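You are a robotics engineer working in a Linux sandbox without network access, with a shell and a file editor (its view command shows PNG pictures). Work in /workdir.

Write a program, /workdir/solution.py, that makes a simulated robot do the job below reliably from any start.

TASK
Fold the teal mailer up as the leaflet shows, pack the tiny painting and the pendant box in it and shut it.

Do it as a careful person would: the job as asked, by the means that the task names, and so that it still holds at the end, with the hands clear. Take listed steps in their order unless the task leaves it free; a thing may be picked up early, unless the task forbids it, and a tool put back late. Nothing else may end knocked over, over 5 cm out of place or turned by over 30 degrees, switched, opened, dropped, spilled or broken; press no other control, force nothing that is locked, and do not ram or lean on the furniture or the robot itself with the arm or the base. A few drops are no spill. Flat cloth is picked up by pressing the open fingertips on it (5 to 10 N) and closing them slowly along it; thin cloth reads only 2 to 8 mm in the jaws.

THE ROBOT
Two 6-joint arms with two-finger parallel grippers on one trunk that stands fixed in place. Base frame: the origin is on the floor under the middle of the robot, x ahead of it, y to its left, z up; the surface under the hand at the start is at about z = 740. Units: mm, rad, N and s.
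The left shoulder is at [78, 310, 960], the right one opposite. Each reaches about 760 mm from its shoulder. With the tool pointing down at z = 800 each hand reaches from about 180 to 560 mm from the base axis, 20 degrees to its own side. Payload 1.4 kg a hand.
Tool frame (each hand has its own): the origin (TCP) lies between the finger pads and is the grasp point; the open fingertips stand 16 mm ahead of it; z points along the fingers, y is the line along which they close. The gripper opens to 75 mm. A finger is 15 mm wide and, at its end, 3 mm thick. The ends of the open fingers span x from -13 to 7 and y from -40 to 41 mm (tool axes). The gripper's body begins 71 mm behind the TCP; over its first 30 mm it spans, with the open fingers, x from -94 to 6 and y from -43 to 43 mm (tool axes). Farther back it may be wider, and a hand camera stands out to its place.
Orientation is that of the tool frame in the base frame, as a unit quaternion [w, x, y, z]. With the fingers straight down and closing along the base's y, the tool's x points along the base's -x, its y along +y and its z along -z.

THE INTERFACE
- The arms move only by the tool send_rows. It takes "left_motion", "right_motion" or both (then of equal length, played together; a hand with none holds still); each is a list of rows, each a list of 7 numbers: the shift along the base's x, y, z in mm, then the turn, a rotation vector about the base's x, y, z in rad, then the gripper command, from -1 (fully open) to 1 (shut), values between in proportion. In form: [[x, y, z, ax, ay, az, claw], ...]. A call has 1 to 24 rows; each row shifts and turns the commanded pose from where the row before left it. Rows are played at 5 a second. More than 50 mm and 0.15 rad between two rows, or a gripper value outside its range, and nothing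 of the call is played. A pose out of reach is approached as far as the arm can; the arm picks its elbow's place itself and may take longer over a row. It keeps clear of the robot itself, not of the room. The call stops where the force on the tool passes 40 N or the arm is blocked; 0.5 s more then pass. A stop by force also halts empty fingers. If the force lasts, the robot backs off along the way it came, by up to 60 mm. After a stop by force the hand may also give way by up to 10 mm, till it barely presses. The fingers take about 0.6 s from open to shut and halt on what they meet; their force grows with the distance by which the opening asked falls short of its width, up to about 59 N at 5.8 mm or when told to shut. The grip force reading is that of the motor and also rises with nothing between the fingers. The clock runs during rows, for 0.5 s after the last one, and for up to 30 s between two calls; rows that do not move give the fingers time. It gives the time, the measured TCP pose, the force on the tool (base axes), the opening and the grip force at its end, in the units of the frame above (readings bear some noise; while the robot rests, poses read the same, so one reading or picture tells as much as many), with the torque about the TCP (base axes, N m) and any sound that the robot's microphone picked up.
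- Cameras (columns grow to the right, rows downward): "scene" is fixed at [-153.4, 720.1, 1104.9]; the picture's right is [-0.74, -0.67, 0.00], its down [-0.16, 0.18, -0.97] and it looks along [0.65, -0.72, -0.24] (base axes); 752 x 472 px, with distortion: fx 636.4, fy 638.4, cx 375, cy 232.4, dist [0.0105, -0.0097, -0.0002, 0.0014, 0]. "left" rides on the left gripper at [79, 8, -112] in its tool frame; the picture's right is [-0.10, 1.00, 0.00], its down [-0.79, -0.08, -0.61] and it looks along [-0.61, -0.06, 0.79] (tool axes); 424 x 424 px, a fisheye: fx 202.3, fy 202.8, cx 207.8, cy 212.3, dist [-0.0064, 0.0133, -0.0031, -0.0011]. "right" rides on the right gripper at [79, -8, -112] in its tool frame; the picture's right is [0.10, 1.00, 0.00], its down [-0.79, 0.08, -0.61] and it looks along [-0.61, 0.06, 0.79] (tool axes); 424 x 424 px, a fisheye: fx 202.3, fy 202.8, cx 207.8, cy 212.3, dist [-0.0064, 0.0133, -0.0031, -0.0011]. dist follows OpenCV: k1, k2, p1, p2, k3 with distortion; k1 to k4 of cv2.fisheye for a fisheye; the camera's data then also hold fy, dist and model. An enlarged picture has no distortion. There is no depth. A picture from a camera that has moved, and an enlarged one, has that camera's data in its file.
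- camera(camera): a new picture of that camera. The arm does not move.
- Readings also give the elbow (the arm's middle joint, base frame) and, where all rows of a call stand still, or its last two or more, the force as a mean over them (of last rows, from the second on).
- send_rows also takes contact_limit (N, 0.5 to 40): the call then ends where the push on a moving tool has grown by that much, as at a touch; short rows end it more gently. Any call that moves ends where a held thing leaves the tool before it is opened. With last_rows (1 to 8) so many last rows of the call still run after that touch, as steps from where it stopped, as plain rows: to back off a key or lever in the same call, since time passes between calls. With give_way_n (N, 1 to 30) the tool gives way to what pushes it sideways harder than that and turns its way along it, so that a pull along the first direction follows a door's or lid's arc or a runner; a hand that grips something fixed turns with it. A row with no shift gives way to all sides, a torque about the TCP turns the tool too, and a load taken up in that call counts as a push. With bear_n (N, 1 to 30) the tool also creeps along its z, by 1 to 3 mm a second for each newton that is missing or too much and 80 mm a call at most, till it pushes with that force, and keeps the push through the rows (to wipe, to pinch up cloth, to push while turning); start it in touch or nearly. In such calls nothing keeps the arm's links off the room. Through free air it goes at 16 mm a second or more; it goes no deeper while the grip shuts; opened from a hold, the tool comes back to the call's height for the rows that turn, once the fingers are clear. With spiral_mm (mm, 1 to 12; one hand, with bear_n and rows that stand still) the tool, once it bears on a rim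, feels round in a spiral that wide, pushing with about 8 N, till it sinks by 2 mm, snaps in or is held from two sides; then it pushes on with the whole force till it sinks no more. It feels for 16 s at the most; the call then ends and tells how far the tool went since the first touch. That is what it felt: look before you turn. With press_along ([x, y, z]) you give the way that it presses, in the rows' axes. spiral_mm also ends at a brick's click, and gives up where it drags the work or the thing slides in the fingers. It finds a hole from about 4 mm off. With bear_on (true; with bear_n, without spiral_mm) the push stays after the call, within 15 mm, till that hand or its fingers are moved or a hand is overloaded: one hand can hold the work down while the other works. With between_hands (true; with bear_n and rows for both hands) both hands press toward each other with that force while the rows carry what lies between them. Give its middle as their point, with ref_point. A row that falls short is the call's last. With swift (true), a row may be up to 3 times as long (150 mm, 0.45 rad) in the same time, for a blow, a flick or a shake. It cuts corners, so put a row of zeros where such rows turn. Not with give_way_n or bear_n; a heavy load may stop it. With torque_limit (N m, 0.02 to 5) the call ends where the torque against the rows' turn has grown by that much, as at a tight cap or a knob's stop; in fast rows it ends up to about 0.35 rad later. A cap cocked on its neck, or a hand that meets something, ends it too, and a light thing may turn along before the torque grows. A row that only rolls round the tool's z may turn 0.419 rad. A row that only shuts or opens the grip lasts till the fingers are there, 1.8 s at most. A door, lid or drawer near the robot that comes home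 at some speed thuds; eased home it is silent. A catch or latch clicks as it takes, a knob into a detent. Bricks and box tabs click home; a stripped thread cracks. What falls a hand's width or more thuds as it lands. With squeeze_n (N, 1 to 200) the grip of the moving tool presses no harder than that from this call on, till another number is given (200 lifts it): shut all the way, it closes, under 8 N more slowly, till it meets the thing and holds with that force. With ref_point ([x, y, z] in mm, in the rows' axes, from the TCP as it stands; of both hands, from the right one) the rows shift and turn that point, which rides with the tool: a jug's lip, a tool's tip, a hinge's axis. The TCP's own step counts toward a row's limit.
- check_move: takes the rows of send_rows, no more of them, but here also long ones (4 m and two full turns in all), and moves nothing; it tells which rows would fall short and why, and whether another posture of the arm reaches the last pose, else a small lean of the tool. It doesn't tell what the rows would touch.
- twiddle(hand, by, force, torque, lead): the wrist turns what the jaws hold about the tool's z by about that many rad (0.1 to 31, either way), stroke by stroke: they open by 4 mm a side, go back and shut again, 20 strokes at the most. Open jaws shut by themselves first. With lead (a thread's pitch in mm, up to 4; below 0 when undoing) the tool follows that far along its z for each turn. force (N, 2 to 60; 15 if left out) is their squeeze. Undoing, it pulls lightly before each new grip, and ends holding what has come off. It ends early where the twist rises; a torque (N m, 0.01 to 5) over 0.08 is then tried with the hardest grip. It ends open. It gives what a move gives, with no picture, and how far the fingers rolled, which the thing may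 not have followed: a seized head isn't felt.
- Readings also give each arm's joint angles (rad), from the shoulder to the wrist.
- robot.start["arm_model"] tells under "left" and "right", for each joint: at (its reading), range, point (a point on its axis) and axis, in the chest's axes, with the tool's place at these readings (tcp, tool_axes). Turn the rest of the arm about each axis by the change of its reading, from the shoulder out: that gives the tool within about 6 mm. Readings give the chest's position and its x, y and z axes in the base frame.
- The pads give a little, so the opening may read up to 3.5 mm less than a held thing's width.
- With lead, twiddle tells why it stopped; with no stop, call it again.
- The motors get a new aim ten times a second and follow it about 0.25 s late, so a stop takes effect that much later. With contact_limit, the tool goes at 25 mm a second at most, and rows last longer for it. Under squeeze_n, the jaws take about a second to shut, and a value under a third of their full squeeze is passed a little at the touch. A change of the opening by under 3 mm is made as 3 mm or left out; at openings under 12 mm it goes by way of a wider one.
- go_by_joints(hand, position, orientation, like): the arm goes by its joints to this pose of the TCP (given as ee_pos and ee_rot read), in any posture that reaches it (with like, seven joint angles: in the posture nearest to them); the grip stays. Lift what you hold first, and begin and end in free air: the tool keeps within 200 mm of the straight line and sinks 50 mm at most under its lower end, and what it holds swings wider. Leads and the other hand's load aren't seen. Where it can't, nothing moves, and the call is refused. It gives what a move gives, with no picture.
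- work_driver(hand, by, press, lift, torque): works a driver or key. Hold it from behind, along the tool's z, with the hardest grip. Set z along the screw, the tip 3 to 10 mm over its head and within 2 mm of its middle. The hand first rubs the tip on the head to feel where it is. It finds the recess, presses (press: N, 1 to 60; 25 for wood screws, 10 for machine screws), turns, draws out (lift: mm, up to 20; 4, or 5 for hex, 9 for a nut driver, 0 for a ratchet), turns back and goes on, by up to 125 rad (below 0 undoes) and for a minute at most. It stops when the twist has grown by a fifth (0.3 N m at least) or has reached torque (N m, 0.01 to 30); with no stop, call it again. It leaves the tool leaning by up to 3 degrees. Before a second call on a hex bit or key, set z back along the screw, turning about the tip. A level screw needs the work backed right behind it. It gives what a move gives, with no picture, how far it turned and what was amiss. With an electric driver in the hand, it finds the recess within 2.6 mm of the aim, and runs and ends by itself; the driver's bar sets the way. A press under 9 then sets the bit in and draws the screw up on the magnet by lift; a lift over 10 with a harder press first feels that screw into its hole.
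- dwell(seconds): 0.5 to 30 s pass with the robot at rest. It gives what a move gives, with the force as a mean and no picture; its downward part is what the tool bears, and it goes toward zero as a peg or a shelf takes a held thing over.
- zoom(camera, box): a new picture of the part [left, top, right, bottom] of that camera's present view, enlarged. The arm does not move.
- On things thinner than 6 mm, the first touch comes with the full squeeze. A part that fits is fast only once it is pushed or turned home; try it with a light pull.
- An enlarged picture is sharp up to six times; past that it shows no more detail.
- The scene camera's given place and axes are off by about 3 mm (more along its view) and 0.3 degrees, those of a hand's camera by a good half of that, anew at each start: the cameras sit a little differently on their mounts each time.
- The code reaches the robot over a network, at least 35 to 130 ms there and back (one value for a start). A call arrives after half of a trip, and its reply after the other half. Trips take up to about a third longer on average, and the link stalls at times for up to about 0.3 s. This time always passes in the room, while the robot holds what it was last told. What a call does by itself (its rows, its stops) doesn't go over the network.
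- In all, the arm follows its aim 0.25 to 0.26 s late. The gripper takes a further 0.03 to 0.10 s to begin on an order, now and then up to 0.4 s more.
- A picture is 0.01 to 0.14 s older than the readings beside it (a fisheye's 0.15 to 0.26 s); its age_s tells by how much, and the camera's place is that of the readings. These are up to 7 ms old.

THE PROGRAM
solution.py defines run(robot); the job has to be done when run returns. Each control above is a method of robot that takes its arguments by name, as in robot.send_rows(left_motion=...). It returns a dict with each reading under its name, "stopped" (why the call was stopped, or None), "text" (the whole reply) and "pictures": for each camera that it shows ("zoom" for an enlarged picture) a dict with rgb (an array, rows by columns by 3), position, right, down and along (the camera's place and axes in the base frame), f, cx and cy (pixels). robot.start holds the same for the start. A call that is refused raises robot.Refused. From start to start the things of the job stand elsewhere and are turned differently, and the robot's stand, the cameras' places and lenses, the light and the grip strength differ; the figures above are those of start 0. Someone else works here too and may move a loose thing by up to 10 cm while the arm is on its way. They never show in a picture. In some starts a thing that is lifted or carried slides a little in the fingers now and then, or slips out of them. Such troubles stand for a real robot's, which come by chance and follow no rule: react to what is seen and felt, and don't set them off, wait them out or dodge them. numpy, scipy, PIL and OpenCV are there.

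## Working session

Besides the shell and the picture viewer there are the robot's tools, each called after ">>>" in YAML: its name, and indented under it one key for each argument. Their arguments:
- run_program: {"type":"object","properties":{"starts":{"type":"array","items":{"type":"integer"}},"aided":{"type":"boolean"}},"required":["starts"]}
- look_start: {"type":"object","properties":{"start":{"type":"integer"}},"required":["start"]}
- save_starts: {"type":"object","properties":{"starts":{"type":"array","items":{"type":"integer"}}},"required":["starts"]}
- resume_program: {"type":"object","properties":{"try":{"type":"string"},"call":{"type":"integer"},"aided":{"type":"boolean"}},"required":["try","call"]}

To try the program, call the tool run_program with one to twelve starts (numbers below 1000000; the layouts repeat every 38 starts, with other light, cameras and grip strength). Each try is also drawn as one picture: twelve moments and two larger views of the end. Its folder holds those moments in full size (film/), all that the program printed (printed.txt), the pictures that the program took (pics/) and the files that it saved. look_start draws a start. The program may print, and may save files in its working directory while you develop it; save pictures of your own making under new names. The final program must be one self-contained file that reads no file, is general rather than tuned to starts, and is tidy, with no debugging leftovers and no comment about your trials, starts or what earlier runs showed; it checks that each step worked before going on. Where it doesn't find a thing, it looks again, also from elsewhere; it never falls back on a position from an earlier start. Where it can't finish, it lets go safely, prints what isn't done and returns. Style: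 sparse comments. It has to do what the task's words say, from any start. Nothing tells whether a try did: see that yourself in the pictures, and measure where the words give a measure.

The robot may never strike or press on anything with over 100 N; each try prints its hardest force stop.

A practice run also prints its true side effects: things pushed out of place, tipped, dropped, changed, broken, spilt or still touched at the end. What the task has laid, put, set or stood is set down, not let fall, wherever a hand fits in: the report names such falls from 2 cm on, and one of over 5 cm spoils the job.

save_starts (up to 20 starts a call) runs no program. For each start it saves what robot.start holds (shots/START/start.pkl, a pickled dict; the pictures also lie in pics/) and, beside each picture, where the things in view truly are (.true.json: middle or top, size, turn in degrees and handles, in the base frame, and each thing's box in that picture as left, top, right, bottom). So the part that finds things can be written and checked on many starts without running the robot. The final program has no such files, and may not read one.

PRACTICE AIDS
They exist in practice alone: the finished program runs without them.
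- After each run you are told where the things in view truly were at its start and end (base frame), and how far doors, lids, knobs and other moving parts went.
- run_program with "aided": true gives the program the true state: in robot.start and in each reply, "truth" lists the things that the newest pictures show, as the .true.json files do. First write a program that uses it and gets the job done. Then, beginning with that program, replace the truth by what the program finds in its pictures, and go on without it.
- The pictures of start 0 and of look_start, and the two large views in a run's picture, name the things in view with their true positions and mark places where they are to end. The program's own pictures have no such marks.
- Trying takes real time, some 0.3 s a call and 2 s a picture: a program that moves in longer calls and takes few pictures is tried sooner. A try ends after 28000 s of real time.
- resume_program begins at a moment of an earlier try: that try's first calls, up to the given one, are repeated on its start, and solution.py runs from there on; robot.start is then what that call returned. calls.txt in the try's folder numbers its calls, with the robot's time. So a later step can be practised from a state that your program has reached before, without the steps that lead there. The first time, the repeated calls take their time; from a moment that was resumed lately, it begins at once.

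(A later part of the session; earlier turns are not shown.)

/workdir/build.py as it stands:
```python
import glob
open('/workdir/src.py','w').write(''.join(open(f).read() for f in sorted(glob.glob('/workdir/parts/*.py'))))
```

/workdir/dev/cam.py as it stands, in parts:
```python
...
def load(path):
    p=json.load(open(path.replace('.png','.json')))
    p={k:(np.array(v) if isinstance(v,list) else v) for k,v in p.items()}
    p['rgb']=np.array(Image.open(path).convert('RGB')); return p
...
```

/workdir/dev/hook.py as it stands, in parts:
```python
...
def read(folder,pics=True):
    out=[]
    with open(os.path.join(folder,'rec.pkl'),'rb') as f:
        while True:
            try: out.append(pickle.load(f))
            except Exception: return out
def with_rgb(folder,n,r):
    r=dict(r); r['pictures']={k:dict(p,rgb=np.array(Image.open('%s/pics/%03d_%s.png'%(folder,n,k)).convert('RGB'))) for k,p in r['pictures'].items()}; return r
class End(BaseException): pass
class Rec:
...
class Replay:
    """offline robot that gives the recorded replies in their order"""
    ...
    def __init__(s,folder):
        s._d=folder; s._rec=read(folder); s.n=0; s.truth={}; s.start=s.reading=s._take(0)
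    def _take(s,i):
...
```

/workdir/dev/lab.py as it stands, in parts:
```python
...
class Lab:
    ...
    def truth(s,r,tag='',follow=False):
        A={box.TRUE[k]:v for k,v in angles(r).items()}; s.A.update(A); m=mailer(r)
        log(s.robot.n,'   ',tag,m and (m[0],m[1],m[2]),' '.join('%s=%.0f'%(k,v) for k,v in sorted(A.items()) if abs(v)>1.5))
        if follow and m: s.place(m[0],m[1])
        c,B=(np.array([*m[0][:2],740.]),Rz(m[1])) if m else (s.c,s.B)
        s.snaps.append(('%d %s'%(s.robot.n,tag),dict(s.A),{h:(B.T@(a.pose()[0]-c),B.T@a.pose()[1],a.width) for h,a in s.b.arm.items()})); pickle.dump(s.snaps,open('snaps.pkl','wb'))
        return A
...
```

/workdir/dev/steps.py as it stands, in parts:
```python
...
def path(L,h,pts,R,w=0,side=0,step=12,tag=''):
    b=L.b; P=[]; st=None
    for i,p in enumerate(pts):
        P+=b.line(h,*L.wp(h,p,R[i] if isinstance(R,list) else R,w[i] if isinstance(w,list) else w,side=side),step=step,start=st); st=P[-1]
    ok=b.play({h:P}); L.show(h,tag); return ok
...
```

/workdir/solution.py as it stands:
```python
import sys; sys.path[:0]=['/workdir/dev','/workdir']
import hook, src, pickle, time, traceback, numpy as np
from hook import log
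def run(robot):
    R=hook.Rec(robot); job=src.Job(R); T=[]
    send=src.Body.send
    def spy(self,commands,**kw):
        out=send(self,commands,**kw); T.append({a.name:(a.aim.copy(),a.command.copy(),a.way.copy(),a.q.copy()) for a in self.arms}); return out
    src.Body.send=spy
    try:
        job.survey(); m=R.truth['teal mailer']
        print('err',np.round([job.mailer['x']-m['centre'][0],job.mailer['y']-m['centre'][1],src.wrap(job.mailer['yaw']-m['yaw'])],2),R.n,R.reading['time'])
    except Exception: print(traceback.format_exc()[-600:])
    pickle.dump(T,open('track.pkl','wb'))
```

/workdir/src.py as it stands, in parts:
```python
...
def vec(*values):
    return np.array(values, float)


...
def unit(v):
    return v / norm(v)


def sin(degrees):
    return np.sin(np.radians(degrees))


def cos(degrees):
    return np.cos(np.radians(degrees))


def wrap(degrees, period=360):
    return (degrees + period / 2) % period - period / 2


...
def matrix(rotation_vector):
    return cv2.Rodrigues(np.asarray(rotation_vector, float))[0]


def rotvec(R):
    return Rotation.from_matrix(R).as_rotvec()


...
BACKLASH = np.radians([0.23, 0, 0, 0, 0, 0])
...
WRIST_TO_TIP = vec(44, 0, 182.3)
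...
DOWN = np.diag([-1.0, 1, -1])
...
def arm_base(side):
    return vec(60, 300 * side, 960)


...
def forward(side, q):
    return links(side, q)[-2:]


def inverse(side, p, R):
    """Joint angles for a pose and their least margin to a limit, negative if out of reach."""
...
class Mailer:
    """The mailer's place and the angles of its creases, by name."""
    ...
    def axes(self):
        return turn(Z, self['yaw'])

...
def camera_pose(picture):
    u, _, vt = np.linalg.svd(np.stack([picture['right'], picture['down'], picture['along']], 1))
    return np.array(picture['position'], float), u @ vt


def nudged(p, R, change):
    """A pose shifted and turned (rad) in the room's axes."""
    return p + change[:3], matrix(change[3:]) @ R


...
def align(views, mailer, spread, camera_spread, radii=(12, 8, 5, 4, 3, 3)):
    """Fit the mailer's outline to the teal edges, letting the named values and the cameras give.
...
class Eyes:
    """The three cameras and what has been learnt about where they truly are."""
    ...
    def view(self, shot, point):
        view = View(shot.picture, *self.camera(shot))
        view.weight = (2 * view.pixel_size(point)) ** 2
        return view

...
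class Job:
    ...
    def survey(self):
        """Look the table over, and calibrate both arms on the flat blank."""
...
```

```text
truly, at the start (base frame, mm): teal mailer middle [428.0, -56.0, 741.0], turned -134.0 degrees; tiny painting middle [279.0, 111.0, 748.0], turned -140.0 degrees; teal mailer inside top [431.0, -59.0, 743.0], turned -134.0 degrees; pendant box middle [420.0, -343.0, 749.0], turned 180.0 degrees; teal mailer right inner wall middle [300.0, -187.0, 741.0], turned to 0.0 degrees (shut 90.0, open 0.0); teal mailer right wall top middle [322.0, -164.0, 741.0], turned to 0.0 degrees (shut 90.0, open 0.0); teal mailer right back ear middle [411.0, -191.0, 741.0], turned to 0.0 degrees (shut 90.0, open 0.0); teal mailer right lid wing middle [477.0, -243.0, 741.0], turned to 0.0 degrees (shut 90.0, open 0.0); teal mailer right outer wall middle [345.0, -140.0, 741.0], turned to -0.0 degrees (shut 90.0, open 0.0); teal mailer left front ear middle [445.0, 79.0, 741.0], turned to -0.0 degrees (shut 90.0, open 0.0)
truly, at the end (base frame, mm): teal mailer middle [428.0, -56.0, 741.0], turned -134.0 degrees; tiny painting middle [279.0, 111.0, 748.0], turned -140.0 degrees; teal mailer inside top [431.0, -59.0, 743.0], turned -134.0 degrees; pendant box middle [420.0, -343.0, 749.0], turned 180.0 degrees; teal mailer right inner wall middle [300.0, -187.0, 741.0], turned to 0.0 degrees (shut 90.0, open 0.0); teal mailer right wall top middle [322.0, -164.0, 741.0], turned to 0.0 degrees (shut 90.0, open 0.0); teal mailer right outer wall middle [345.0, -140.0, 741.0], turned to -0.0 degrees (shut 90.0, open 0.0); teal mailer right back ear middle [411.0, -191.0, 741.0], turned to 0.0 degrees (shut 90.0, open 0.0); teal mailer front wall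 middle [368.0, 2.0, 741.0], turned to 0.0 degrees (shut 90.0, open 0.0); teal mailer right front ear middle [293.0, -76.0, 741.0], turned to -0.0 degrees (shut 90.0, open 0.0); teal mailer left front ear middle [445.0, 79.0, 741.0], turned to -0.0 degrees (shut 90.0, open 0.0); teal mailer right lid wing middle [477.0, -243.0, 741.0], turned to 0.0 degrees (shut 90.0, open 0.0); teal mailer back wall middle [488.0, -115.0, 741.0], turned to -0.0 degrees (shut 90.0, open 0.0); teal mailer left outer wall middle [510.0, 28.0, 741.0], turned to -0.0 degrees (shut 90.0, open 0.0); teal mailer left wall top middle [533.0, 52.0, 741.0], turned to 0.0 degrees (shut 90.0, open 0.0); teal mailer left inner wall middle [556.0, 75.0, 741.0], turned to 0.0 degrees (shut 90.0, open 0.0)
truly, parts that move: teal mailer right inner wall turns from 90 (shut) to 0 (open) degrees: 0 at the start, 0 to 0 on the way, 0 at the end; teal mailer right wall top turns from 90 (shut) to 0 (open) degrees: 0 at the start, 0 to 0 on the way, 0 at the end; teal mailer right back ear turns from 90 (shut) to 0 (open) degrees: 0 at the start, 0 to 0 on the way, 0 at the end; teal mailer right lid wing turns from 90 (shut) to 0 (open) degrees: 0 at the start, 0 to 0 on the way, 0 at the end; teal mailer right outer wall turns from 90 (shut) to 0 (open) degrees: -0 at the start, -0 to -0 on the way, -0 at the end; teal mailer left front ear turns from 90 (shut) to 0 (open) degrees: -0 at the start, -0 to -0 on the way, -0 at the end; teal mailer lid turns from 90 (shut) to 0 (open) degrees: -0 at the start, -0 to -0 on the way, -0 at the end; teal mailer back wall turns from 90 (shut) to 0 (open) degrees: -0 at the start, -0 to -0 on the way, -0 at the end
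err [-9.   3.7 -0.4] 37 31.8

start 48: the program ran to its end; ended at 116 s after 111 calls; force stops 0; side effects: none; picture: runs/064_start48/film.png
truly, at the start (base frame, mm): teal mailer middle [381.0, -182.0, 741.0], turned -61.0 degrees; tiny painting middle [317.0, 139.0, 748.0], turned 180.0 degrees; teal mailer inside top [384.0, -180.0, 743.0], turned -61.0 degrees; pendant box middle [462.0, -487.0, 749.0], turned 97.0 degrees; teal mailer left inner wall middle [291.0, -22.0, 741.0], turned to 0.0 degrees (shut 90.0, open 0.0); teal mailer left wall top middle [307.0, -50.0, 741.0], turned to 0.0 degrees (shut 90.0, open 0.0); teal mailer left outer wall middle [323.0, -79.0, 741.0], turned to -0.0 degrees (shut 90.0, open 0.0); teal mailer left front ear middle [256.0, -127.0, 741.0], turned to -0.0 degrees (shut 90.0, open 0.0); teal mailer left back ear middle [399.0, -47.0, 741.0], turned to 0.0 degrees (shut 90.0, open 0.0); teal mailer left lid wing middle [477.0, -14.0, 741.0], turned to 0.0 degrees (shut 90.0, open 0.0); teal mailer front wall middle [308.0, -222.0, 741.0], turned to 0.0 degrees (shut 90.0, open 0.0); teal mailer back wall middle [454.0, -140.0, 741.0], turned to -0.0 degrees (shut 90.0, open 0.0); teal mailer lid middle [525.0, -100.0, 741.0], turned to -0.0 degrees (shut 90.0, open 0.0); teal mailer right front ear middle [363.0, -316.0, 741.0], turned to -0.0 degrees (shut 90.0, open 0.0); teal mailer tuck flap middle [593.0, -62.0, 741.0], turned to -0.0 degrees (shut 90.0, open 0.0); teal mailer right outer wall middle [439.0, -284.0, 741.0], turned to -0.0 degrees (shut 90.0, open 0.0)
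truly, at the end (base frame, mm): teal mailer middle [381.0, -182.0, 741.0], turned -61.0 degrees; tiny painting middle [317.0, 139.0, 748.0], turned 180.0 degrees; teal mailer inside top [384.0, -180.0, 743.0], turned -61.0 degrees; pendant box middle [462.0, -487.0, 749.0], turned 97.0 degrees; teal mailer front wall middle [308.0, -222.0, 741.0], turned to 0.0 degrees (shut 90.0, open 0.0); teal mailer left front ear middle [256.0, -127.0, 741.0], turned to -0.0 degrees (shut 90.0, open 0.0); teal mailer left inner wall middle [291.0, -22.0, 741.0], turned to 0.0 degrees (shut 90.0, open 0.0); teal mailer right front ear middle [363.0, -316.0, 741.0], turned to -0.0 degrees (shut 90.0, open 0.0); teal mailer left wall top middle [307.0, -50.0, 741.0], turned to 0.0 degrees (shut 90.0, open 0.0); teal mailer left outer wall middle [323.0, -79.0, 741.0], turned to -0.0 degrees (shut 90.0, open 0.0); teal mailer left back ear middle [399.0, -47.0, 741.0], turned to 0.0 degrees (shut 90.0, open 0.0); teal mailer right outer wall middle [439.0, -284.0, 741.0], turned to -0.0 degrees (shut 90.0, open 0.0); teal mailer back wall middle [454.0, -140.0, 741.0], turned to -0.0 degrees (shut 90.0, open 0.0); teal mailer right wall top middle [455.0, -313.0, 741.0], turned to 0.0 degrees (shut 90.0, open 0.0); teal mailer left lid wing middle [477.0, -14.0, 741.0], turned to 0.0 degrees (shut 90.0, open 0.0); teal mailer right inner wall middle [471.0, -341.0, 741.0], turned to 0.0 degrees (shut 90.0, open 0.0)
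truly, parts that move: teal mailer left inner wall turns from 90 (shut) to 0 (open) degrees: 0 at the start, 0 to 0 on the way, 0 at the end; teal mailer left wall top turns from 90 (shut) to 0 (open) degrees: 0 at the start, 0 to 0 on the way, 0 at the end; teal mailer left outer wall turns from 90 (shut) to 0 (open) degrees: -0 at the start, -0 to -0 on the way, -0 at the end; teal mailer left front ear turns from 90 (shut) to 0 (open) degrees: -0 at the start, -0 to -0 on the way, -0 at the end; teal mailer left back ear turns from 90 (shut) to 0 (open) degrees: 0 at the start, 0 to 0 on the way, 0 at the end; teal mailer left lid wing turns from 90 (shut) to 0 (open) degrees: 0 at the start, 0 to 0 on the way, 0 at the end; teal mailer front wall turns from 90 (shut) to 0 (open) degrees: 0 at the start, 0 to 0 on the way, 0 at the end; teal mailer back wall turns from 90 (shut) to 0 (open) degrees: -0 at the start, -0 to -0 on the way, -0 at the end
Traceback (most recent call last):
  File "solution.py", line 11, in run
    job.survey(); m=R.truth['teal mailer']
    ~~~~~~~~~~^^
  File "/workdir/src.py", line 757, in survey
    raise Trouble('the flat mailer was not found')
src.Trouble: the flat mailer was not found

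start 49: the program ran to its end; ended at 33 s after 37 calls; force stops 0; side effects: none; picture: runs/064_start49/film.png
truly, at the start (base frame, mm): teal mailer middle [440.0, -125.0, 741.0], turned -41.0 degrees; tiny painting middle [500.0, 202.0, 748.0], turned -118.0 degrees; teal mailer inside top [443.0, -122.0, 743.0], turned -41.0 degrees; pendant box middle [374.0, -328.0, 749.0], turned -73.0 degrees; teal mailer right front ear middle [469.0, -258.0, 741.0], turned to -0.0 degrees (shut 90.0, open 0.0)
truly, at the end (base frame, mm): teal mailer middle [440.0, -125.0, 741.0], turned -41.0 degrees; tiny painting middle [500.0, 202.0, 748.0], turned -118.0 degrees; teal mailer inside top [443.0, -122.0, 743.0], turned -41.0 degrees; pendant box middle [374.0, -328.0, 749.0], turned -73.0 degrees; teal mailer left inner wall middle [302.0, -5.0, 741.0], turned to 0.0 degrees (shut 90.0, open 0.0); teal mailer left front ear middle [304.0, -116.0, 741.0], turned to -0.0 degrees (shut 90.0, open 0.0); teal mailer front wall middle [386.0, -188.0, 741.0], turned to 0.0 degrees (shut 90.0, open 0.0); teal mailer left wall top middle [326.0, -26.0, 741.0], turned to 0.0 degrees (shut 90.0, open 0.0); teal mailer left back ear middle [412.0, 8.0, 741.0], turned to 0.0 degrees (shut 90.0, open 0.0); teal mailer left outer wall middle [351.0, -48.0, 741.0], turned to -0.0 degrees (shut 90.0, open 0.0); teal mailer left lid wing middle [474.0, 65.0, 741.0], turned to 0.0 degrees (shut 90.0, open 0.0); teal mailer right front ear middle [469.0, -258.0, 741.0], turned to -0.0 degrees (shut 90.0, open 0.0); teal mailer right outer wall middle [530.0, -202.0, 741.0], turned to -0.0 degrees (shut 90.0, open 0.0); teal mailer back wall middle [495.0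, -61.0, 741.0], turned to -0.0 degrees (shut 90.0, open 0.0); teal mailer right wall top middle [555.0, -223.0, 741.0], turned to 0.0 degrees (shut 90.0, open 0.0); teal mailer lid middle [548.0, 1.0, 741.0], turned to -0.0 degrees (shut 90.0, open 0.0)
truly, parts that move: teal mailer right front ear turns from 90 (shut) to 0 (open) degrees: -0 at the start, -0 to -0 on the way, -0 at the end; teal mailer front wall turns from 90 (shut) to 0 (open) degrees: 0 at the start, 0 to 0 on the way, 0 at the end; teal mailer right outer wall turns from 90 (shut) to 0 (open) degrees: -0 at the start, -0 to -0 on the way, -0 at the end; teal mailer left front ear turns from 90 (shut) to 0 (open) degrees: -0 at the start, -0 to -0 on the way, -0 at the end; teal mailer right wall top turns from 90 (shut) to 0 (open) degrees: 0 at the start, 0 to 0 on the way, 0 at the end; teal mailer right inner wall turns from 90 (shut) to 0 (open) degrees: 0 at the start, 0 to 0 on the way, 0 at the end; teal mailer left lid wing turns from 90 (shut) to 0 (open) degrees: 0 at the start, 0 to 0 on the way, 0 at the end; teal mailer left outer wall turns from 90 (shut) to 0 (open) degrees: -0 at the start, -0 to -0 on the way, -0 at the end
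err [-2.8  2.6  0.8] 37 32.5
```

```bash
cd /workdir
cat > /tmp/cal1.py <<'E'
import sys; sys.path[:0]=['/workdir/dev','/workdir']
import src as S, hook, numpy as np, glob, pickle, time
from src import *
out={}
for d in sorted(glob.glob('/workdir/runs/064_*')):
    R=hook.Replay(d); job=S.Job(R); box={}
    def cal(self,shots,blank,_c=S.Eyes.calibrate):
        t=time.time(); b,sup=_c(self,shots,blank); box.update(shots=shots,b=b,sup=sup,t=time.time()-t); raise hook.End()
    job.eyes.calibrate=cal.__get__(job.eyes)
    try: job.survey()
    except hook.End: pass
    m=R.truth['teal mailer']; T=Mailer({'x':m['centre'][0],'y':m['centre'][1],'yaw':m['yaw']}); b=box['b']
    rows=[]
    for sh in box['shots']:
        v=job.eyes.view(sh,b.origin); _,(s,),C,ag=align([v],b,{},(25,.08),(10,7,5,4,3,3)); o,A=nudged(v.origin,v.axes,s)
        o,A=T.origin+T.axes@b.axes.T@(o-b.origin),T.axes@b.axes.T@A
        rows.append(dict(arm=sh.arm and sh.arm.name,q=sh.q,o=o,A=A,C=C,ag=ag,s=s,given=camera_pose(sh.picture)))
    out[d[-2:]]=dict(rows=rows,mounts={a.name:m for a,m in job.eyes.mounts.items()},T=T.values)
    print(d[-2:],box['sup'],round(box['t'],1),np.array([b['x']-T['x'],b['y']-T['y'],wrap(b['yaw']-T['yaw'])]),[int(r['ag']) for r in rows])
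pickle.dump(out,open('/tmp/cal.pkl','wb'))
E
python3 /tmp/cal1.py
```

```text
Traceback (most recent call last):
  File "/tmp/cal1.py", line 10, in <module>
    try: job.survey()
         ~~~~~~~~~~^^
  File "/workdir/src.py", line 750, in survey
    shots += [eyes.hand_shot(arm) for arm in body.arms]
              ~~~~~~~~~~~~~~^^^^^
  File "/workdir/src.py", line 620, in hand_shot
    return Shot(self.robot.camera(camera=arm.name)['pictures'][arm.name], arm, arm.link_angles())
                ~~~~~~~~~~~~~~~~~^^^^^^^^^^^^^^^^^
  File "/workdir/dev/hook.py", line 53, in call
    s.last=s._take(s.n); return s.last
           ~~~~~~~^^^^^
  File "/workdir/dev/hook.py", line 45, in _take
    return with_rgb(s._d,n,r)
  File "/workdir/dev/hook.py", line 20, in with_rgb
    r=dict(r); r['pictures']={k:dict(p,rgb=np.array(Image.open('%s/pics/%03d_%s.png'%(folder,n,k)).convert('RGB'))) for k,p in r['pictures'].items()}; return r
                                                    ~~~~~~~~~~^^^^^^^^^^^^^^^^^^^^^^^^^^^^^^^^^^^^
FileNotFoundError: [Errno 2] No such file or directory: '/workdir/runs/064_start38/pics/007_left.png'
```

```bash
cd /workdir; ls runs/064_start38/pics | tr '\n' ' '; head -12 runs/064_start38/calls.txt; cat runs/064_start38/log.txt | head; du -sh runs/064_start38; wc -l src.py; wc -l parts/*
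```

```text
000_left.json 000_left.png 000_right.json 000_right.png 000_scene.json 000_scene.png 002_left.json 002_left.png 003_right.json 003_right.png 004_zoom.json 004_zoom.png 008_left.json 008_left.png 009_right.json 009_right.png 013_left.json 013_left.png 014_right.json 014_right.png 017_left.json 017_left.png 018_right.json 018_right.png 022_left.json 022_left.png 023_right.json 023_right.png 027_left.json 027_left.png 028_right.json 028_right.png 031_left.json 031_left.png 032_right.json 032_right.png 036_left.json 036_left.png 037_right.json 037_right.png 040_left.json 040_left.png 041_right.json 041_right.png 042_zoom.json 042_zoom.png 1 2.8 s send_rows
2 2.8 s camera
3 2.9 s camera
4 5.3 s zoom
5 8.0 s send_rows
6 9.1 s dwell
7 9.1 s camera
8 9.2 s camera
9 11.4 s send_rows
10 12.5 s dwell
11 12.6 s camera
12 12.7 s camera
11M	runs/064_start38
760 src.py
  312 parts/10_base.py
  106 parts/20_mailer.py
  180 parts/30_vision.py
   96 parts/40_eyes.py
   66 parts/60_job.py
  760 totalcat: runs/064_start38/log.txt: No such file or directory
```

```bash
cd /workdir; python3 - <<'E'
s=open('dev/hook.py').read()
old=s[s.index('def with_rgb'):s.index('class End')]
new='''def files(folder,rec):
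    """call number -> picture file"""
    F=sorted((f for f in glob.glob(folder+'/pics/*.png') if not os.path.basename(f).startswith('000')),key=lambda f:int(os.path.basename(f).split('_')[0]))
    N=[e[0] for e in rec if e[1] in('camera','zoom')]
    return dict(zip(N[::-1],F[::-1])) if len(F)>len(N) else dict(zip(N,F))
def with_rgb(folder,n,r,F):
    r=dict(r); r['pictures']={k:dict(p,rgb=np.array(Image.open(F.get(n) or '%s/pics/000_%s.png'%(folder,k)).convert('RGB'))) for k,p in r['pictures'].items()}; return r
'''
s=s.replace(old,new).replace("s._rec=read(folder); s.n=0","s._rec=read(folder); s._F=files(folder,s._rec); s.n=0").replace("with_rgb(s._d,n,r)","with_rgb(s._d,n,r,s._F)")
open('dev/hook.py','w').write(s)
E
python3 /tmp/cal1.py
```

```text
38 6 6.3 [-7.1 -1.6 -0.9] [394, 348, 372, 314, 416, 391, 379, 395, 354, 336, 363, 347, 335, 343, 349, 428, 340, 339, 350, 355, 357, 379, 421]
39 8 6.8 [-6.3 -1.8  0.2] [404, 341, 348, 356, 344, 379, 363, 394, 331, 329, 351, 325, 353, 321, 359, 339, 316, 327, 308, 339, 364, 382, 401]
40 7 5.9 [ 5.  -2.3 -0.3] [411, 308, 303, 411, 353, 423, 392, 374, 344, 318, 333, 365, 349, 347, 398, 352, 340, 326, 359, 333, 380, 354, 418]
41 5 6.4 [-1.4  3.5 -0.5] [401, 266, 356, 291, 408, 415, 329, 397, 332, 358, 358, 343, 352, 337, 415, 366, 403, 278, 385, 303, 343, 384, 416]
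42 8 6.4 [3.7 5.7 0.3] [392, 366, 390, 225, 251, 410, 235, 237, 318, 321, 360, 323, 358, 345, 369, 365, 346, 318, 378, 349, 358, 353, 408]
43 5 7.1 [-0.8  1.6  0.3] [356, 343, 373, 363, 410, 369, 377, 394, 345, 348, 354, 366, 334, 335, 403, 413, 322, 327, 391, 376, 357, 374, 394]
44 8 7.1 [ 4.3  0.5 -0.1] [356, 337, 342, 205, 206, 347, 184, 181, 241, 313, 312, 289, 292, 347, 304, 353, 319, 324, 334, 354, 272, 323, 353]
45 6 7.0 [-2.6 -2.1 -0.5] [391, 245, 342, 292, 336, 402, 384, 344, 309, 313, 294, 344, 340, 346, 382, 351, 331, 350, 354, 315, 396, 347, 404]
46 6 6.1 [2.5 2.  0.6] [368, 286, 383, 220, 268, 371, 225, 228, 322, 354, 312, 304, 307, 361, 318, 341, 299, 302, 355, 326, 334, 375, 369]
47 6 6.5 [-9.   3.7 -0.4] [379, 238, 303, 297, 417, 389, 328, 401, 300, 367, 358, 328, 339, 335, 336, 371, 320, 324, 324, 336, 324, 399, 394]
48 2 9.2 [5.7 7.  1.9] [422, 356, 251, 242, 335, 425, 259, 380, 232, 322, 326, 229, 362, 301, 400, 303, 356, 259, 360, 282, 329, 365, 409]
49 8 6.4 [-2.8  2.6  0.8] [419, 315, 338, 320, 379, 420, 406, 369, 331, 330, 328, 352, 338, 348, 391, 350, 335, 327, 344, 292, 378, 374, 420]
```

```bash
cd /workdir; cat > /tmp/cal2.py <<'E'
import sys; sys.path[:0]=['/workdir/dev','/workdir']
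from src import *; import pickle
np.set_printoptions(precision=2,suppress=True,linewidth=200)
D=pickle.load(open('/tmp/cal.pkl','rb'))
for k in ['38','41','47']:
  for h,side in(('left',1),('right',-1)):
    t,M=D[k]['mounts'][h]; print(k,h)
    for r in D[k]['rows']:
        if r['arm']!=h: continue
        R=r['A']@M.T; p=r['o']-R@t; q=inverse(side,p,R)[0]
        pg,Rg=forward(side,r['q']); 
        print('  q',np.degrees(r['q']).round(0),'dq',np.degrees(q-r['q']),'given-fk',(r['given'][0]-pg-Rg@t).round(1),'sd',np.sqrt(np.trace(r['C'][:3,:3])).round(1))
E
python3 /tmp/cal2.py
```

```text
38 left
  q [32. 17. 92. 71. 89. 31.] dq [ 0.17 -0.45 -0.49  1.5   0.3  -0.96] given-fk [ 0.  0. -0.] sd 4.2
  q [ -1.  -4. 115.  44.  90.  -0.] dq [-0.78 -1.26  0.17  1.78 -0.5  -1.61] given-fk [-0.   0.7 -0.4] sd 4.6
  q [ 57.   6. 133.   9. 124.  82.] dq [ 0.65  0.36 -0.52  1.93  0.75 -1.25] given-fk [-1.3 -0.3 -0.2] sd 1.8
  q [31. 49. 62. 65. 88. 57.] dq [-0.48  0.46 -1.53  1.9   0.28 -1.29] given-fk [1.4 1.1 0.2] sd 1.8
  q [30. 44. 76. 43. 71. 33.] dq [-0.33 -0.06 -0.09  1.22  0.48 -1.56] given-fk [0.6 1.3 0.2] sd 1.5
  q [  8.  35. 118.  -1.  35.  24.] dq [-0.6  -0.66  0.22  1.26  0.14 -1.8 ] given-fk [0.3 0.9 0.8] sd 1.4
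  q [ 14.  24. 127.  -6.  38. -49.] dq [-0.75 -0.14  0.38  0.72 -0.39 -1.93] given-fk [-0.7 -0.9 -0.4] sd 1.0
  q [ 30.  27. 117.   3.  58. -80.] dq [-0.76 -0.14  0.17  0.83 -0.42 -1.93] given-fk [-0.5 -1.2 -0.1] sd 0.9
  q [ 42.   5. 143. -12.  81. -89.] dq [-1.02 -0.55  0.15  1.43 -0.75 -2.38] given-fk [-0.2 -0.6  0. ] sd 1.7
  q [ 60. -20. 149.   9. 111. -58.] dq [-0.1  -1.11  0.81  0.97  0.13 -2.19] given-fk [-0.3 -0.2 -0.2] sd 3.2
38 right
  q [-43.  23.  83.  74.  91. -42.] dq [-0.59  3.58 -4.97  4.07 -3.87 -0.28] given-fk [ 0. -0. -0.] sd 4.9
  q [  0.  -4. 115.  45.  90.  -1.] dq [-1.66  2.03 -1.82  2.38 -3.39 -1.57] given-fk [ 0.9  2.2 -1. ] sd 2.6
  q [ 38. -17. 155.   1. 112.  64.] dq [-3.31  1.35  0.21 -0.2  -4.22 -3.31] given-fk [-1.   0.7  0.1] sd 1.6
  q [18. 37. 82. 57. 87. 43.] dq [-1.6   2.2  -3.73  4.12 -2.14 -1.11] given-fk [ 0.3 -1.2  0. ] sd 1.8
  q [16. 35. 91. 42. 68. 19.] dq [-1.7   2.25 -3.35  4.25 -2.66 -1.35] given-fk [ 0.1 -1.   0.1] sd 1.5
  q [-10.  39. 106.  33.  30.  -9.] dq [-1.26  2.45 -4.47  5.5  -2.97 -1.33] given-fk [-0.4 -1.8 -0.2] sd 1.1
  q [ -7.  27. 119.  28.  30. -84.] dq [-1.21  2.84 -4.35  6.46 -2.92 -2.41] given-fk [-0.6  0.8 -0.4] sd 0.9
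  q [  12.   21.  125.   15.   49. -101.] dq [-1.69  2.43 -3.52  5.74 -2.88 -2.23] given-fk [-0.8  1.1 -0.5] sd 0.8
  q [  18.   -9.  154.   -4.   65. -108.] dq [-2.76  2.5  -2.32  4.14 -3.83 -2.62] given-fk [-0.7  0.5 -0.3] sd 1.3
  q [ 30. -50. 161.  23.  90. -80.] dq [-5.63  2.45 -0.35  1.08 -6.35 -4.36] given-fk [-0.8 -0.  -0.3] sd 2.4
41 left
  q [-22.  25.  81.  74.  91. -21.] dq [-0.52 -0.8   0.81  0.21  1.55 -3.78] given-fk [ 0. -0.  0.] sd 8.0
  q [  0.  -4. 115.  44.  89.  -0.] dq [ 0.86 -1.99  1.41  0.77  2.75 -2.57] given-fk [ 0.1 -0.2 -0.5] sd 5.0
  q [ 57.   6. 133.  10. 124.  83.] dq [ 2.07  1.59 -0.96  0.91  4.95 -2.11] given-fk [-1.  -0.3 -0.4] sd 1.8
  q [31. 49. 62. 65. 88. 57.] dq [ 1.08  0.35 -0.49  0.45  3.88 -1.95] given-fk [ 1.   1.7 -0.4] sd 1.6
  q [31. 44. 76. 43. 71. 33.] dq [ 1.34  0.14  0.22 -0.21  4.03 -2.11] given-fk [ 0.7  1.  -0.6] sd 1.3
  q [  8.  35. 117.  -1.  35.  23.] dq [ 1.25 -0.64  1.28 -1.7   3.69 -1.3 ] given-fk [ 0.2  0.7 -0.6] sd 1.3
  q [ 14.  24. 127.  -6.  37. -49.] dq [ 1.35 -0.21  1.4  -2.12  3.46 -1.49] given-fk [ 0.6 -1.7 -0.4] sd 1.3
  q [ 30.  26. 118.   3.  57. -80.] dq [ 1.15  0.32  0.23 -0.56  3.45 -2.5 ] given-fk [ 1.  -2.1  0.3] sd 0.9
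  q [ 42.   5. 143. -11.  81. -89.] dq [ 1.15  0.53  0.2  -0.2   3.35 -3.08] given-fk [ 0.8 -1.7  1. ] sd 1.5
  q [ 60. -19. 148.  10. 111. -57.] dq [ 2.06  0.45  0.76 -0.66  4.41 -2.74] given-fk [ 1.1 -0.7  0.8] sd 3.1
41 right
  q [ 2.  8. 98. 74. 89.  2.] dq [-0.49 -0.5  -1.58  2.48 -0.3  -0.16] given-fk [0. 0. 0.] sd 4.4
  q [ -0.  -4. 114.  45.  90.  -0.] dq [-0.52 -1.2  -0.19  1.99 -0.84 -0.13] given-fk [-0.2 -0.9 -0. ] sd 2.8
  q [ 37. -17. 155.   2. 112.  64.] dq [ 0.41 -1.68  0.8   1.64 -0.07 -0.  ] given-fk [-1.2  0.6 -0.4] sd 1.8
  q [17. 37. 82. 57. 87. 43.] dq [-0.05 -0.41 -1.17  2.29  0.28  0.3 ] given-fk [ 0.9 -1.2 -0.1] sd 1.8
  q [16. 35. 91. 42. 68. 19.] dq [-0.53 -0.82 -0.06  2.14 -0.02 -0.29] given-fk [ 0.3 -1.3 -0.3] sd 1.6
  q [-10.  39. 106.  35.  30. -10.] dq [-1.21 -0.03 -1.4   4.07 -0.33 -1.83] given-fk [-0.2 -1.5 -0.6] sd 1.0
  q [ -7.  27. 119.  29.  30. -83.] dq [-1.57  1.55 -2.58  5.67 -0.9  -3.54] given-fk [ 0.1  1.7 -0.1] sd 0.8
  q [  12.   21.  124.   16.   49. -101.] dq [-1.78  0.8  -1.95  4.45 -1.32 -2.46] given-fk [-0.2  2.  -0.5] sd 1.2
  q [  18.   -9.  154.   -3.   65. -109.] dq [-2.93 -0.45 -1.13  4.2  -2.54 -2.68] given-fk [-0.1  1.6 -0.1] sd 1.6
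  q [ 30. -51. 161.  24.  90. -80.] dq [-4.57 -2.33 -0.27  3.69 -4.05 -3.37] given-fk [-0.3  0.7 -0.4] sd 2.5
47 left
  q [-25.  25.  81.  74.  91. -25.] dq [-1.07  0.97 -0.95  2.75 -0.33 -0.48] given-fk [ 0. -0.  0.] sd 9.7
  q [  0.  -4. 115.  44.  89.   1.] dq [-0.49  0.9  -1.09  3.07  0.66 -0.36] given-fk [ 0.2 -0.9  0.2] sd 5.8
  q [ 57.   6. 134.   9. 124.  82.] dq [-1.07  1.84 -1.38  2.37  1.39 -1.68] given-fk [-0.5 -0.4  1. ] sd 2.0
  q [31. 49. 61. 65. 88. 56.] dq [-0.76  3.04 -5.11  5.2   1.75 -0.14] given-fk [1.2 1.1 0.1] sd 2.3
  q [30. 44. 76. 43. 71. 33.] dq [-0.49  2.56 -3.65  4.48  1.66 -0.34] given-fk [0.8 1.3 0.3] sd 1.5
  q [  8.  35. 118.  -1.  35.  24.] dq [-0.28  1.63 -2.5   3.45  1.27  0.46] given-fk [0.6 0.9 0.9] sd 1.8
  q [ 14.  24. 127.  -6.  38. -49.] dq [-0.21  1.86 -2.2   3.38  0.94 -0.05] given-fk [-0.6 -1.1  0.8] sd 1.8
  q [ 30.  27. 118.   3.  58. -80.] dq [-0.7   2.09 -2.72  4.39  0.94 -0.82] given-fk [-1.2 -1.1 -0.4] sd 1.1
  q [ 42.   5. 143. -12.  81. -89.] dq [-1.53  2.07 -1.76  3.56  0.26 -1.38] given-fk [-0.6 -0.4 -0.3] sd 2.2
  q [ 60. -20. 149.   9. 111. -58.] dq [-2.01  1.31  0.33  0.79  0.32 -2.39] given-fk [-0.4 -0.1  0.1] sd 3.6
47 right
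  q [-43.   4. 100.  76.  91. -43.] dq [-1.51  2.88 -4.21  3.26 -2.32  1.09] given-fk [ 0. -0.  0.] sd 6.3
  q [  0.  -4. 115.  45.  89.  -1.] dq [-1.86  0.57 -1.05  2.6  -1.79  0.36] given-fk [0.5 1.5 0.3] sd 2.3
  q [ 38. -17. 155.   1. 113.  65.] dq [-1.79 -1.3   0.99  1.3  -1.51  0.14] given-fk [-1.9  0.2  0. ] sd 1.3
  q [18. 37. 83. 57. 87. 43.] dq [-0.9   0.79 -2.56  3.63 -0.1   1.8 ] given-fk [ 0.7 -1.3  0.1] sd 1.7
  q [16. 35. 91. 42. 68. 19.] dq [-1.19  0.27 -1.47  3.46 -0.52  1.32] given-fk [ 0.6 -1.8  0.6] sd 1.3
  q [-10.  39. 106.  34.  30.  -9.] dq [-1.35  1.22 -3.21  5.95 -1.    0.26] given-fk [-0.  -2.3 -0.2] sd 1.0
  q [ -7.  26. 119.  28.  30. -83.] dq [-1.56  2.37 -3.9   7.39 -1.39 -1.47] given-fk [-0.1  0.6 -0. ] sd 0.9
  q [  12.   21.  125.   14.   49. -101.] dq [-2.18  1.38 -2.83  6.28 -1.78 -0.66] given-fk [-1.2  0.8 -0.1] sd 0.8
  q [  18.   -9.  154.   -4.   65. -109.] dq [-3.85  0.6  -1.65  5.33 -3.44 -1.13] given-fk [-1.4  0.5 -0.5] sd 1.4
  q [ 30. -50. 161.  23.  90. -80.] dq [-7.26 -1.02  0.19  2.86 -6.33 -3.01] given-fk [-1.3  0.2 -0.1] sd 2.1
```

```bash
cd /workdir; cat > /tmp/cal3.py <<'E'
import sys; sys.path[:0]=['/workdir/dev','/workdir']
from src import *; import pickle, hook
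from scipy.optimize import minimize
np.set_printoptions(precision=2,suppress=True,linewidth=200)
D=pickle.load(open('/tmp/cal.pkl','rb'))
def chain(side,q):
    F=[]; R=np.eye(3); p=arm_base(side); F.append((p,R,-side*Z))
    R=matrix(-side*q[0]*Z); p=p+20*R[:,0]; F.append((p,R,R[:,1]))
    R=R@matrix(q[1]*Y); p=p+264*R[:,2]; F.append((p,R,R[:,1]))
    R=R@matrix((q[2]-np.pi/2)*Y); p=p+R@vec(245,0,60); F.append((p,R,R[:,1]))
    R=R@matrix((q[3]-np.pi/2)*Y); p=p-74*R[:,2]; F.append((p,R,side*R[:,0]))
    R=R@matrix(side*(q[4]-np.pi/2)*X); F.append((p,R,side*R[:,2]))
    R=R@matrix(side*q[5]*Z)@DOWN; return F,p+R@WRIST_TO_TIP,R
def torques(F,p,R):
    M=[(1,1.2,(F[1][0]+F[2][0])/2),(2,1.0,(F[2][0]+F[3][0])/2),(3,.45,F[4][0]),(4,.35,F[4][0]+R@vec(0,0,30)),(5,.65,F[4][0]+R@vec(15,0,85))]
    return np.array([sum(m*9.81*np.cross(c-F[j][0],-Z)@F[j][2]/1000 for k,m,c in M if k>=j) for j in range(6)])
def feats(side,q,way,t,M):
    F,p,R=chain(side,q); c=p+R@t; rot=lambda o,a: np.r_[np.cross(a,c-o),a]*np.radians(1); G={}; tau=torques(F,p,R)
    Jq=[rot(o,a) for o,_,a in F]
    for j in range(6):
        G['off%d'%(j+1)]=[Jq[j]]; G['way%d'%(j+1)]=[Jq[j]*way[j]]
        G['ecc%d'%(j+1)]=[Jq[j]*np.sin(q[j]),Jq[j]*np.cos(q[j])]
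        if j: G['tau%d'%(j+1)]=[Jq[j]*tau[j]]; G['sgn%d'%(j+1)]=[Jq[j]*np.tanh(tau[j]/.05)]
    for n,i in zip('xyz',range(3)): G['base'+n]=[np.r_[np.eye(3)[i]*(side if i==1 else 1),0,0,0]]
    G['tiltx']=[rot(F[0][0],X*side)]; G['tilty']=[rot(F[0][0],Y)]
    G['sag']=[rot(F[0][0],F[1][2])*tau[1]]
    G['len2']=[np.r_[unit(F[2][0]-F[1][0]),0,0,0]]; G['len3']=[np.r_[unit(F[3][0]-F[2][0]),0,0,0]]; G['len4']=[np.r_[unit(F[4][0]-F[3][0]),0,0,0]]; G['lat']=[np.r_[side*F[1][2],0,0,0]]
    for j in(1,2,3,4):
        o,Rj,a=F[j]; e=[v for v in Rj.T if abs(v@a)<.5]; G['skew%d'%(j+1)]=[rot(o,v) for v in e]
    G['mt']=[np.r_[v,0,0,0] for v in R.T]; G['mr']=[rot(c,v) for v in R.T]
    return G,c,R@M,Jq
data=[]
for k in D:
    tr=pickle.load(open('/workdir/runs/064_start%s/track.pkl'%k,'rb'))
    for h,side in(('left',1),('right',-1)):
        t,M=D[k]['mounts'][h]; rows=[r for r in D[k]['rows'] if r['arm']==h][1:]
        for r in rows:
            e=min(tr,key=lambda e:np.abs(e[h][3]-r['q']).sum()); r['way']=e[h][2]; r['q0']=r['q']+BACKLASH*r['way']
        def res(off):
            o=[]
            for r in rows:
                p,R=forward(side,r['q0']+off); o.append(np.r_[r['o']-p-R@t,rotvec(r['A']@(R@M).T)])
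            return np.array(o)
        off=least_squares(lambda x:(res(x)*[1,1,1,300,300,300]).ravel(),np.zeros(6)).x; E=res(off); Gs=[]; y=[]
        for r,e in zip(rows,E):
            G,c,_,Jq=feats(side,r['q0']+off,r['way'],t,M); Gs.append(G); y.append(e+np.array(Jq).T@np.degrees(off))
        T=Mailer(D[k]['T']); nb=np.concatenate([np.c_[np.r_[X,0,0,0]*.3,np.r_[Y,0,0,0]*.3,np.r_[np.cross(Z,r['o']-T.origin),Z]*np.radians(.3)] for r in rows])
        from scipy.linalg import block_diag
        data.append(dict(k=k,h=h,y=np.concatenate(y),G={n:np.concatenate([np.array(G[n]).T for G in Gs]) for n in Gs[0]},C=block_diag(*[r['C'] for r in rows]),NB=nb@nb.T,Q=block_diag(*[sum(np.outer(G['off%d'%j][0],G['off%d'%j][0]) for j in range(1,7)) for G in Gs])))
pickle.dump(data,open('/tmp/lin.pkl','wb'))
E
python3 /tmp/cal3.py; cat > /tmp/cal4.py <<'E'
import numpy as np,pickle
from scipy.optimize import minimize
from scipy.linalg import cho_factor,cho_solve
np.set_printoptions(precision=2,suppress=True,linewidth=200)
data=[d for d in pickle.load(open('/tmp/lin.pkl','rb')) if d['k']!='48']
names=list(data[0]['G']); K=[[d['G'][n]@d['G'][n].T for n in names]+[d['C'],d['Q']] for d in data]; K=[np.array(k) for k in K]
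mean=[n for n in names if data[0]['G'][n].shape[1]==1]
def f(ls,out=False):
    v=np.exp(2*ls); nll=0; g=np.zeros(len(v)); Si=[]; A=np.eye(len(mean))/np.array([3 if n[:3] in('bas','len','lat') else 1 for n in mean])**2; b=np.zeros(len(mean)); Fs=[]
    for d,k in zip(data,K):
        S=np.tensordot(v,k,1)+d['NB']; sc=1/np.sqrt(np.diag(S)); L=np.linalg.cholesky(S*sc*sc[:,None]); I=np.linalg.inv(S*sc*sc[:,None])*sc*sc[:,None]; Si.append(I); nll+=np.log(np.diag(L)).sum()-np.log(sc).sum()
        F=np.hstack([d['G'][n] for n in mean]); Fs.append(F); A+=F.T@I@F; b+=F.T@I@d['y']
    m=np.linalg.solve(A,b)
    for d,k,I,F in zip(data,K,Si,Fs):
        r=d['y']-F@m; a=I@r; nll+=.5*r@a; g+=v*np.tensordot(k,I-np.outer(a,a),2)
    if out: return m,np.sqrt(np.diag(np.linalg.inv(A)))
    return nll,g
x0=np.log([2 if n[:3]=='off' else 1 if n[:3] in('bas','len','lat','mt') else .1 for n in names]+[.5,.05])
r=minimize(f,x0,jac=True,method='L-BFGS-B',bounds=[(-7,3)]*len(x0)); m,sd=f(r.x,True); print(r.fun)
for n,l in zip(names+['C','Q'],r.x): print('%-6s sd %.2f'%(n,np.exp(l)),'mean %.2f +- %.2f'%(m[mean.index(n)],sd[mean.index(n)]) if n in mean else '')
E
python3 /tmp/cal4.py | paste - - | column -t -s$'\t'
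```

```text
bash: column: command not found
```

```bash
cd /workdir; python3 /tmp/cal4.py > /tmp/o.txt; paste - - < /tmp/o.txt | expand -t 44
```

```text
-2528.0480112229775                         off1   sd 0.30 mean -0.10 +- 0.10
way1   sd 0.00 mean -0.12 +- 0.01           ecc1   sd 0.05 
off2   sd 0.42 mean -0.54 +- 0.17           way2   sd 0.00 mean -0.07 +- 0.01
ecc2   sd 0.01                              tau2   sd 0.00 mean -0.63 +- 0.19
sgn2   sd 0.10 mean 0.10 +- 0.05            off3   sd 0.02 mean 0.09 +- 0.71
way3   sd 0.00 mean -0.02 +- 0.02           ecc3   sd 0.00 
tau3   sd 0.04 mean 0.07 +- 0.02            sgn3   sd 0.16 mean 0.09 +- 0.71
off4   sd 1.34 mean 0.78 +- 0.28            way4   sd 0.00 mean -0.07 +- 0.02
ecc4   sd 0.00                              tau4   sd 0.00 mean 0.15 +- 0.07
sgn4   sd 0.00 mean 0.01 +- 0.03            off5   sd 1.32 mean -0.13 +- 0.27
way5   sd 0.03 mean -0.10 +- 0.02           ecc5   sd 0.02 
tau5   sd 0.14 mean -0.04 +- 0.08           sgn5   sd 0.00 mean 0.13 +- 0.02
off6   sd 1.66 mean -0.17 +- 0.34           way6   sd 0.09 mean -0.11 +- 0.02
ecc6   sd 0.02                              tau6   sd 0.06 mean -0.71 +- 0.82
sgn6   sd 0.01 mean 0.15 +- 0.06            basex  sd 5.48 mean -0.31 +- 1.14
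basey  sd 3.34 mean 2.27 +- 0.83            basez  sd 1.00 mean 0.70 +- 0.72
tiltx  sd 0.15 mean -0.04 +- 0.05           tilty  sd 0.43 mean -0.87 +- 0.10
sag    sd 0.00 mean 0.68 +- 0.18            len2   sd 1.28 mean 3.40 +- 0.37
len3   sd 0.89 mean 2.95 +- 0.38            len4   sd 0.07 mean 1.50 +- 0.59
lat    sd 0.78 mean 0.10 +- 0.28            skew2  sd 0.11 
skew3  sd 0.00                              skew4  sd 0.00 
skew5  sd 0.01                              mt     sd 2.02 
mr     sd 0.21                              C      sd 0.61 
Q      sd 0.06                              
```

```bash
cd /workdir; cat >> /tmp/cal4.py <<'E'
v=np.exp(2*r.x); show=['basex','basey','basez','tiltx','tilty','off1','off2','off4','off5','off6','len2','len3','lat']
print(show)
for d,k in zip(data,K):
    S=np.tensordot(v,k,1)+d['NB']; F=np.hstack([d['G'][n] for n in mean]); a=np.linalg.solve(S,d['y']-F@m)
    print(d['k'],d['h'][0],np.array([(v[names.index(n)]*d['G'][n].T@a)[0]+m[mean.index(n)] for n in show]),(v[names.index('mt')]*d['G']['mt'].T@a).round(1))
E
python3 /tmp/cal4.py | tail -23; python3 - <<'E'
import pickle
d=pickle.load(open('/workdir/shots/0/start.pkl','rb')); print(d['arm_model'])
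E
```

```text
['basex', 'basey', 'basez', 'tiltx', 'tilty', 'off1', 'off2', 'off4', 'off5', 'off6', 'len2', 'len3', 'lat']
38 l [-0.44  2.37  0.72  0.03 -1.01 -0.3  -0.46  1.01 -0.56 -1.67  3.75  3.29  0.04] [ 2.5 -0.9 -0.3]
38 r [ 9.64  6.45 -0.2   0.02 -0.94 -0.39 -0.42  2.86 -2.63 -0.11  2.85  3.42  0.09] [ 0.7 -0.3  1.1]
39 l [ 2.41  3.62  0.65 -0.08 -0.97 -0.07 -0.26  1.26 -0.65 -0.46  3.03  2.72  0.22] [ 0.8 -1.2  2.9]
39 r [ 5.85 -2.92  1.68  0.12 -0.4   0.12 -0.82  2.17  1.28 -1.35  1.86  1.75 -0.32] [-1.9  0.6  1.1]
40 l [-7.5   6.48  1.94 -0.22 -0.08 -0.62 -1.08 -0.58 -1.9   1.75  5.23  3.7   1.04] [-0.4  1.2  3.2]
40 r [-5.44  3.12  0.65  0.09 -0.98 -0.05 -0.61 -0.74 -0.9  -1.65  3.35  2.37  0.47] [-2.5 -0.3  0.7]
41 l [-5.54 -2.87 -0.68 -0.11 -1.61  0.2  -0.06  0.75  2.53 -3.01  4.54  3.64  0.19] [ 2.4 -1.2  3.6]
41 r [ 2.15  4.21  0.47  0.08 -0.89  0.09 -0.5   1.29 -0.51  0.64  3.31  3.17  0.08] [ 4.7  0.6 -4.1]
42 l [-0.69 -4.04  0.25 -0.11 -0.92  0.19 -0.28  1.19  2.56  0.42  3.68  2.87 -0.39] [ 1.4  2.5 -1.3]
42 r [-6.64  5.    1.45 -0.13 -0.85 -0.09 -0.85 -1.4  -1.11  0.49  1.52  1.72 -0.97] [ 1.2 -1.9  0.2]
43 l [-0.72 -0.79 -0.1  -0.25  0.06  0.02 -1.53  1.62  1.39 -2.47  6.26  3.93  1.54] [3.5 1.2 2.1]
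43 r [-3.78 -0.81  1.52 -0.07 -0.86  0.15 -0.68  0.16  1.2  -2.58  4.2   3.41  0.84] [ 2.4 -0.3  1.4]
44 l [-3.08  2.73  0.41 -0.18 -1.19 -0.38 -0.43  0.1  -0.34  2.36  2.32  2.29 -0.37] [1.5 0.7 3.2]
44 r [-6.51  4.03  1.76  0.12 -1.22 -0.   -0.3  -0.91 -0.87 -0.52  2.77  2.96 -0.25] [ 1.2 -0.5 -0.4]
45 l [-5.35  2.84  0.77 -0.05 -0.2  -0.15 -1.16 -0.69 -0.28  1.11  4.17  2.49  0.69] [ 4.  -0.  -0.4]
45 r [ 6.85  1.71  1.14  0.14 -1.12 -0.07 -0.22  1.69 -0.44 -0.67  2.32  2.29  0.06] [ 1.2  2.4 -2.5]
46 l [ 0.09  4.9   0.13 -0.14 -1.21  0.02 -0.36  0.78  0.2   2.81  1.41  2.57 -0.71] [0.7 0.  1. ]
46 r [-6.79  3.86  0.93  0.2  -1.33 -0.4  -0.01 -0.7  -2.18 -0.58  3.53  4.07 -0.61] [ 3.8 -1.2 -2. ]
47 l [ 6.36  1.2  -0.13 -0.08 -1.28 -0.28 -0.04  3.44  0.86 -0.19  4.25  3.64  0.09] [ 1.6 -0.5  3.7]
47 r [ 6.04  6.85  0.8  -0.19 -0.97 -0.02 -0.57  2.04 -0.55  2.69  4.16  2.86  0.49] [ 3.3  0.2 -1.5]
49 l [ 7.47  3.92  0.36 -0.13 -0.55  0.   -0.72  2.93 -0.3  -1.88  3.64  3.43 -0.11] [ 2.4  1.2 -0.2]
49 r [-2.31  0.85  0.88 -0.01 -0.78 -0.16 -0.55  0.37  0.05  0.64  3.29  2.52  0.19] [ 1.6 -0.9 -1.3]
{'left': {'at': [-0.50667, 0.43302, 0.0, 1.40656, 1.28927, 1.57813, -0.49166], 'range': [[-2.58309, 3.01942], [-1.53589, 2.05949], [0.0, 0.0], [0.03491, 3.05433], [-1.53589, 1.53589], [0.03491, 3.10669], [-2.05949, 2.05949]], 'point': [[60.0, 300.0, -40.9], [77.5, 309.7, 0.0], [77.5, 309.7, 0.0], [174.4, 363.4, 239.6], [394.8, 485.8, 232.4], [430.2, 505.4, 158.9], [395.9, 486.7, 123.1]], 'axis': [[0.0, 0.0, -1.0], [-0.4852, 0.8744, 0.0], [0.0, 0.0, 0.0], [-0.4852, 0.8744, 0.0], [-0.4852, 0.8744, 0.0], [0.8743, 0.4852, 0.0127], [-0.0075, -0.0126, 0.9999]], 'slides': [False, False, False, False, False, False, False], 'tcp': [352.9, 487.7, -8.2], 'tool_axes': [[-0.9999, -0.0149,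 -0.0077], [-0.015, 0.9998, 0.0125], [0.0075, 0.0126, -0.9999]]}, 'right': {'at': [-0.74526, 0.40893, 0.0, 1.43798, 1.28526, 1.5769, -0.73374], 'range': [[-2.58309, 3.01942], [-1.53589, 2.05949], [0.0, 0.0], [0.03491, 3.05433], [-1.53589, 1.53589], [0.03491, 3.10669], [-2.05949, 2.05949]], 'point': [[60.0, -300.0, -40.9], [74.7, -313.5, 0.0], [74.7, -313.5, 0.0], [151.9, -384.7, 242.2], [337.1, -555.7, 233.2], [366.6, -582.9, 159.5], [337.7, -556.5, 123.9]], 'axis': [[0.0, 0.0, 1.0], [0.6782, 0.7349, 0.0], [0.0, 0.0, 0.0], [0.6782, 0.7349, 0.0], [0.6782, 0.7349, 0.0], [-0.7349, 0.6781, -0.0094], [0.0028, -0.0108, -0.9999]], 'slides': [False, False, False, False, False, False, False], 'tcp': [294.1, -557.5, -7.2], 'tool_axes': [[-0.9999, 0.0115, -0.0029], [0.0115, 0.9999, -0.0108], [0.0028, -0.0108, -0.9999]]}}
```

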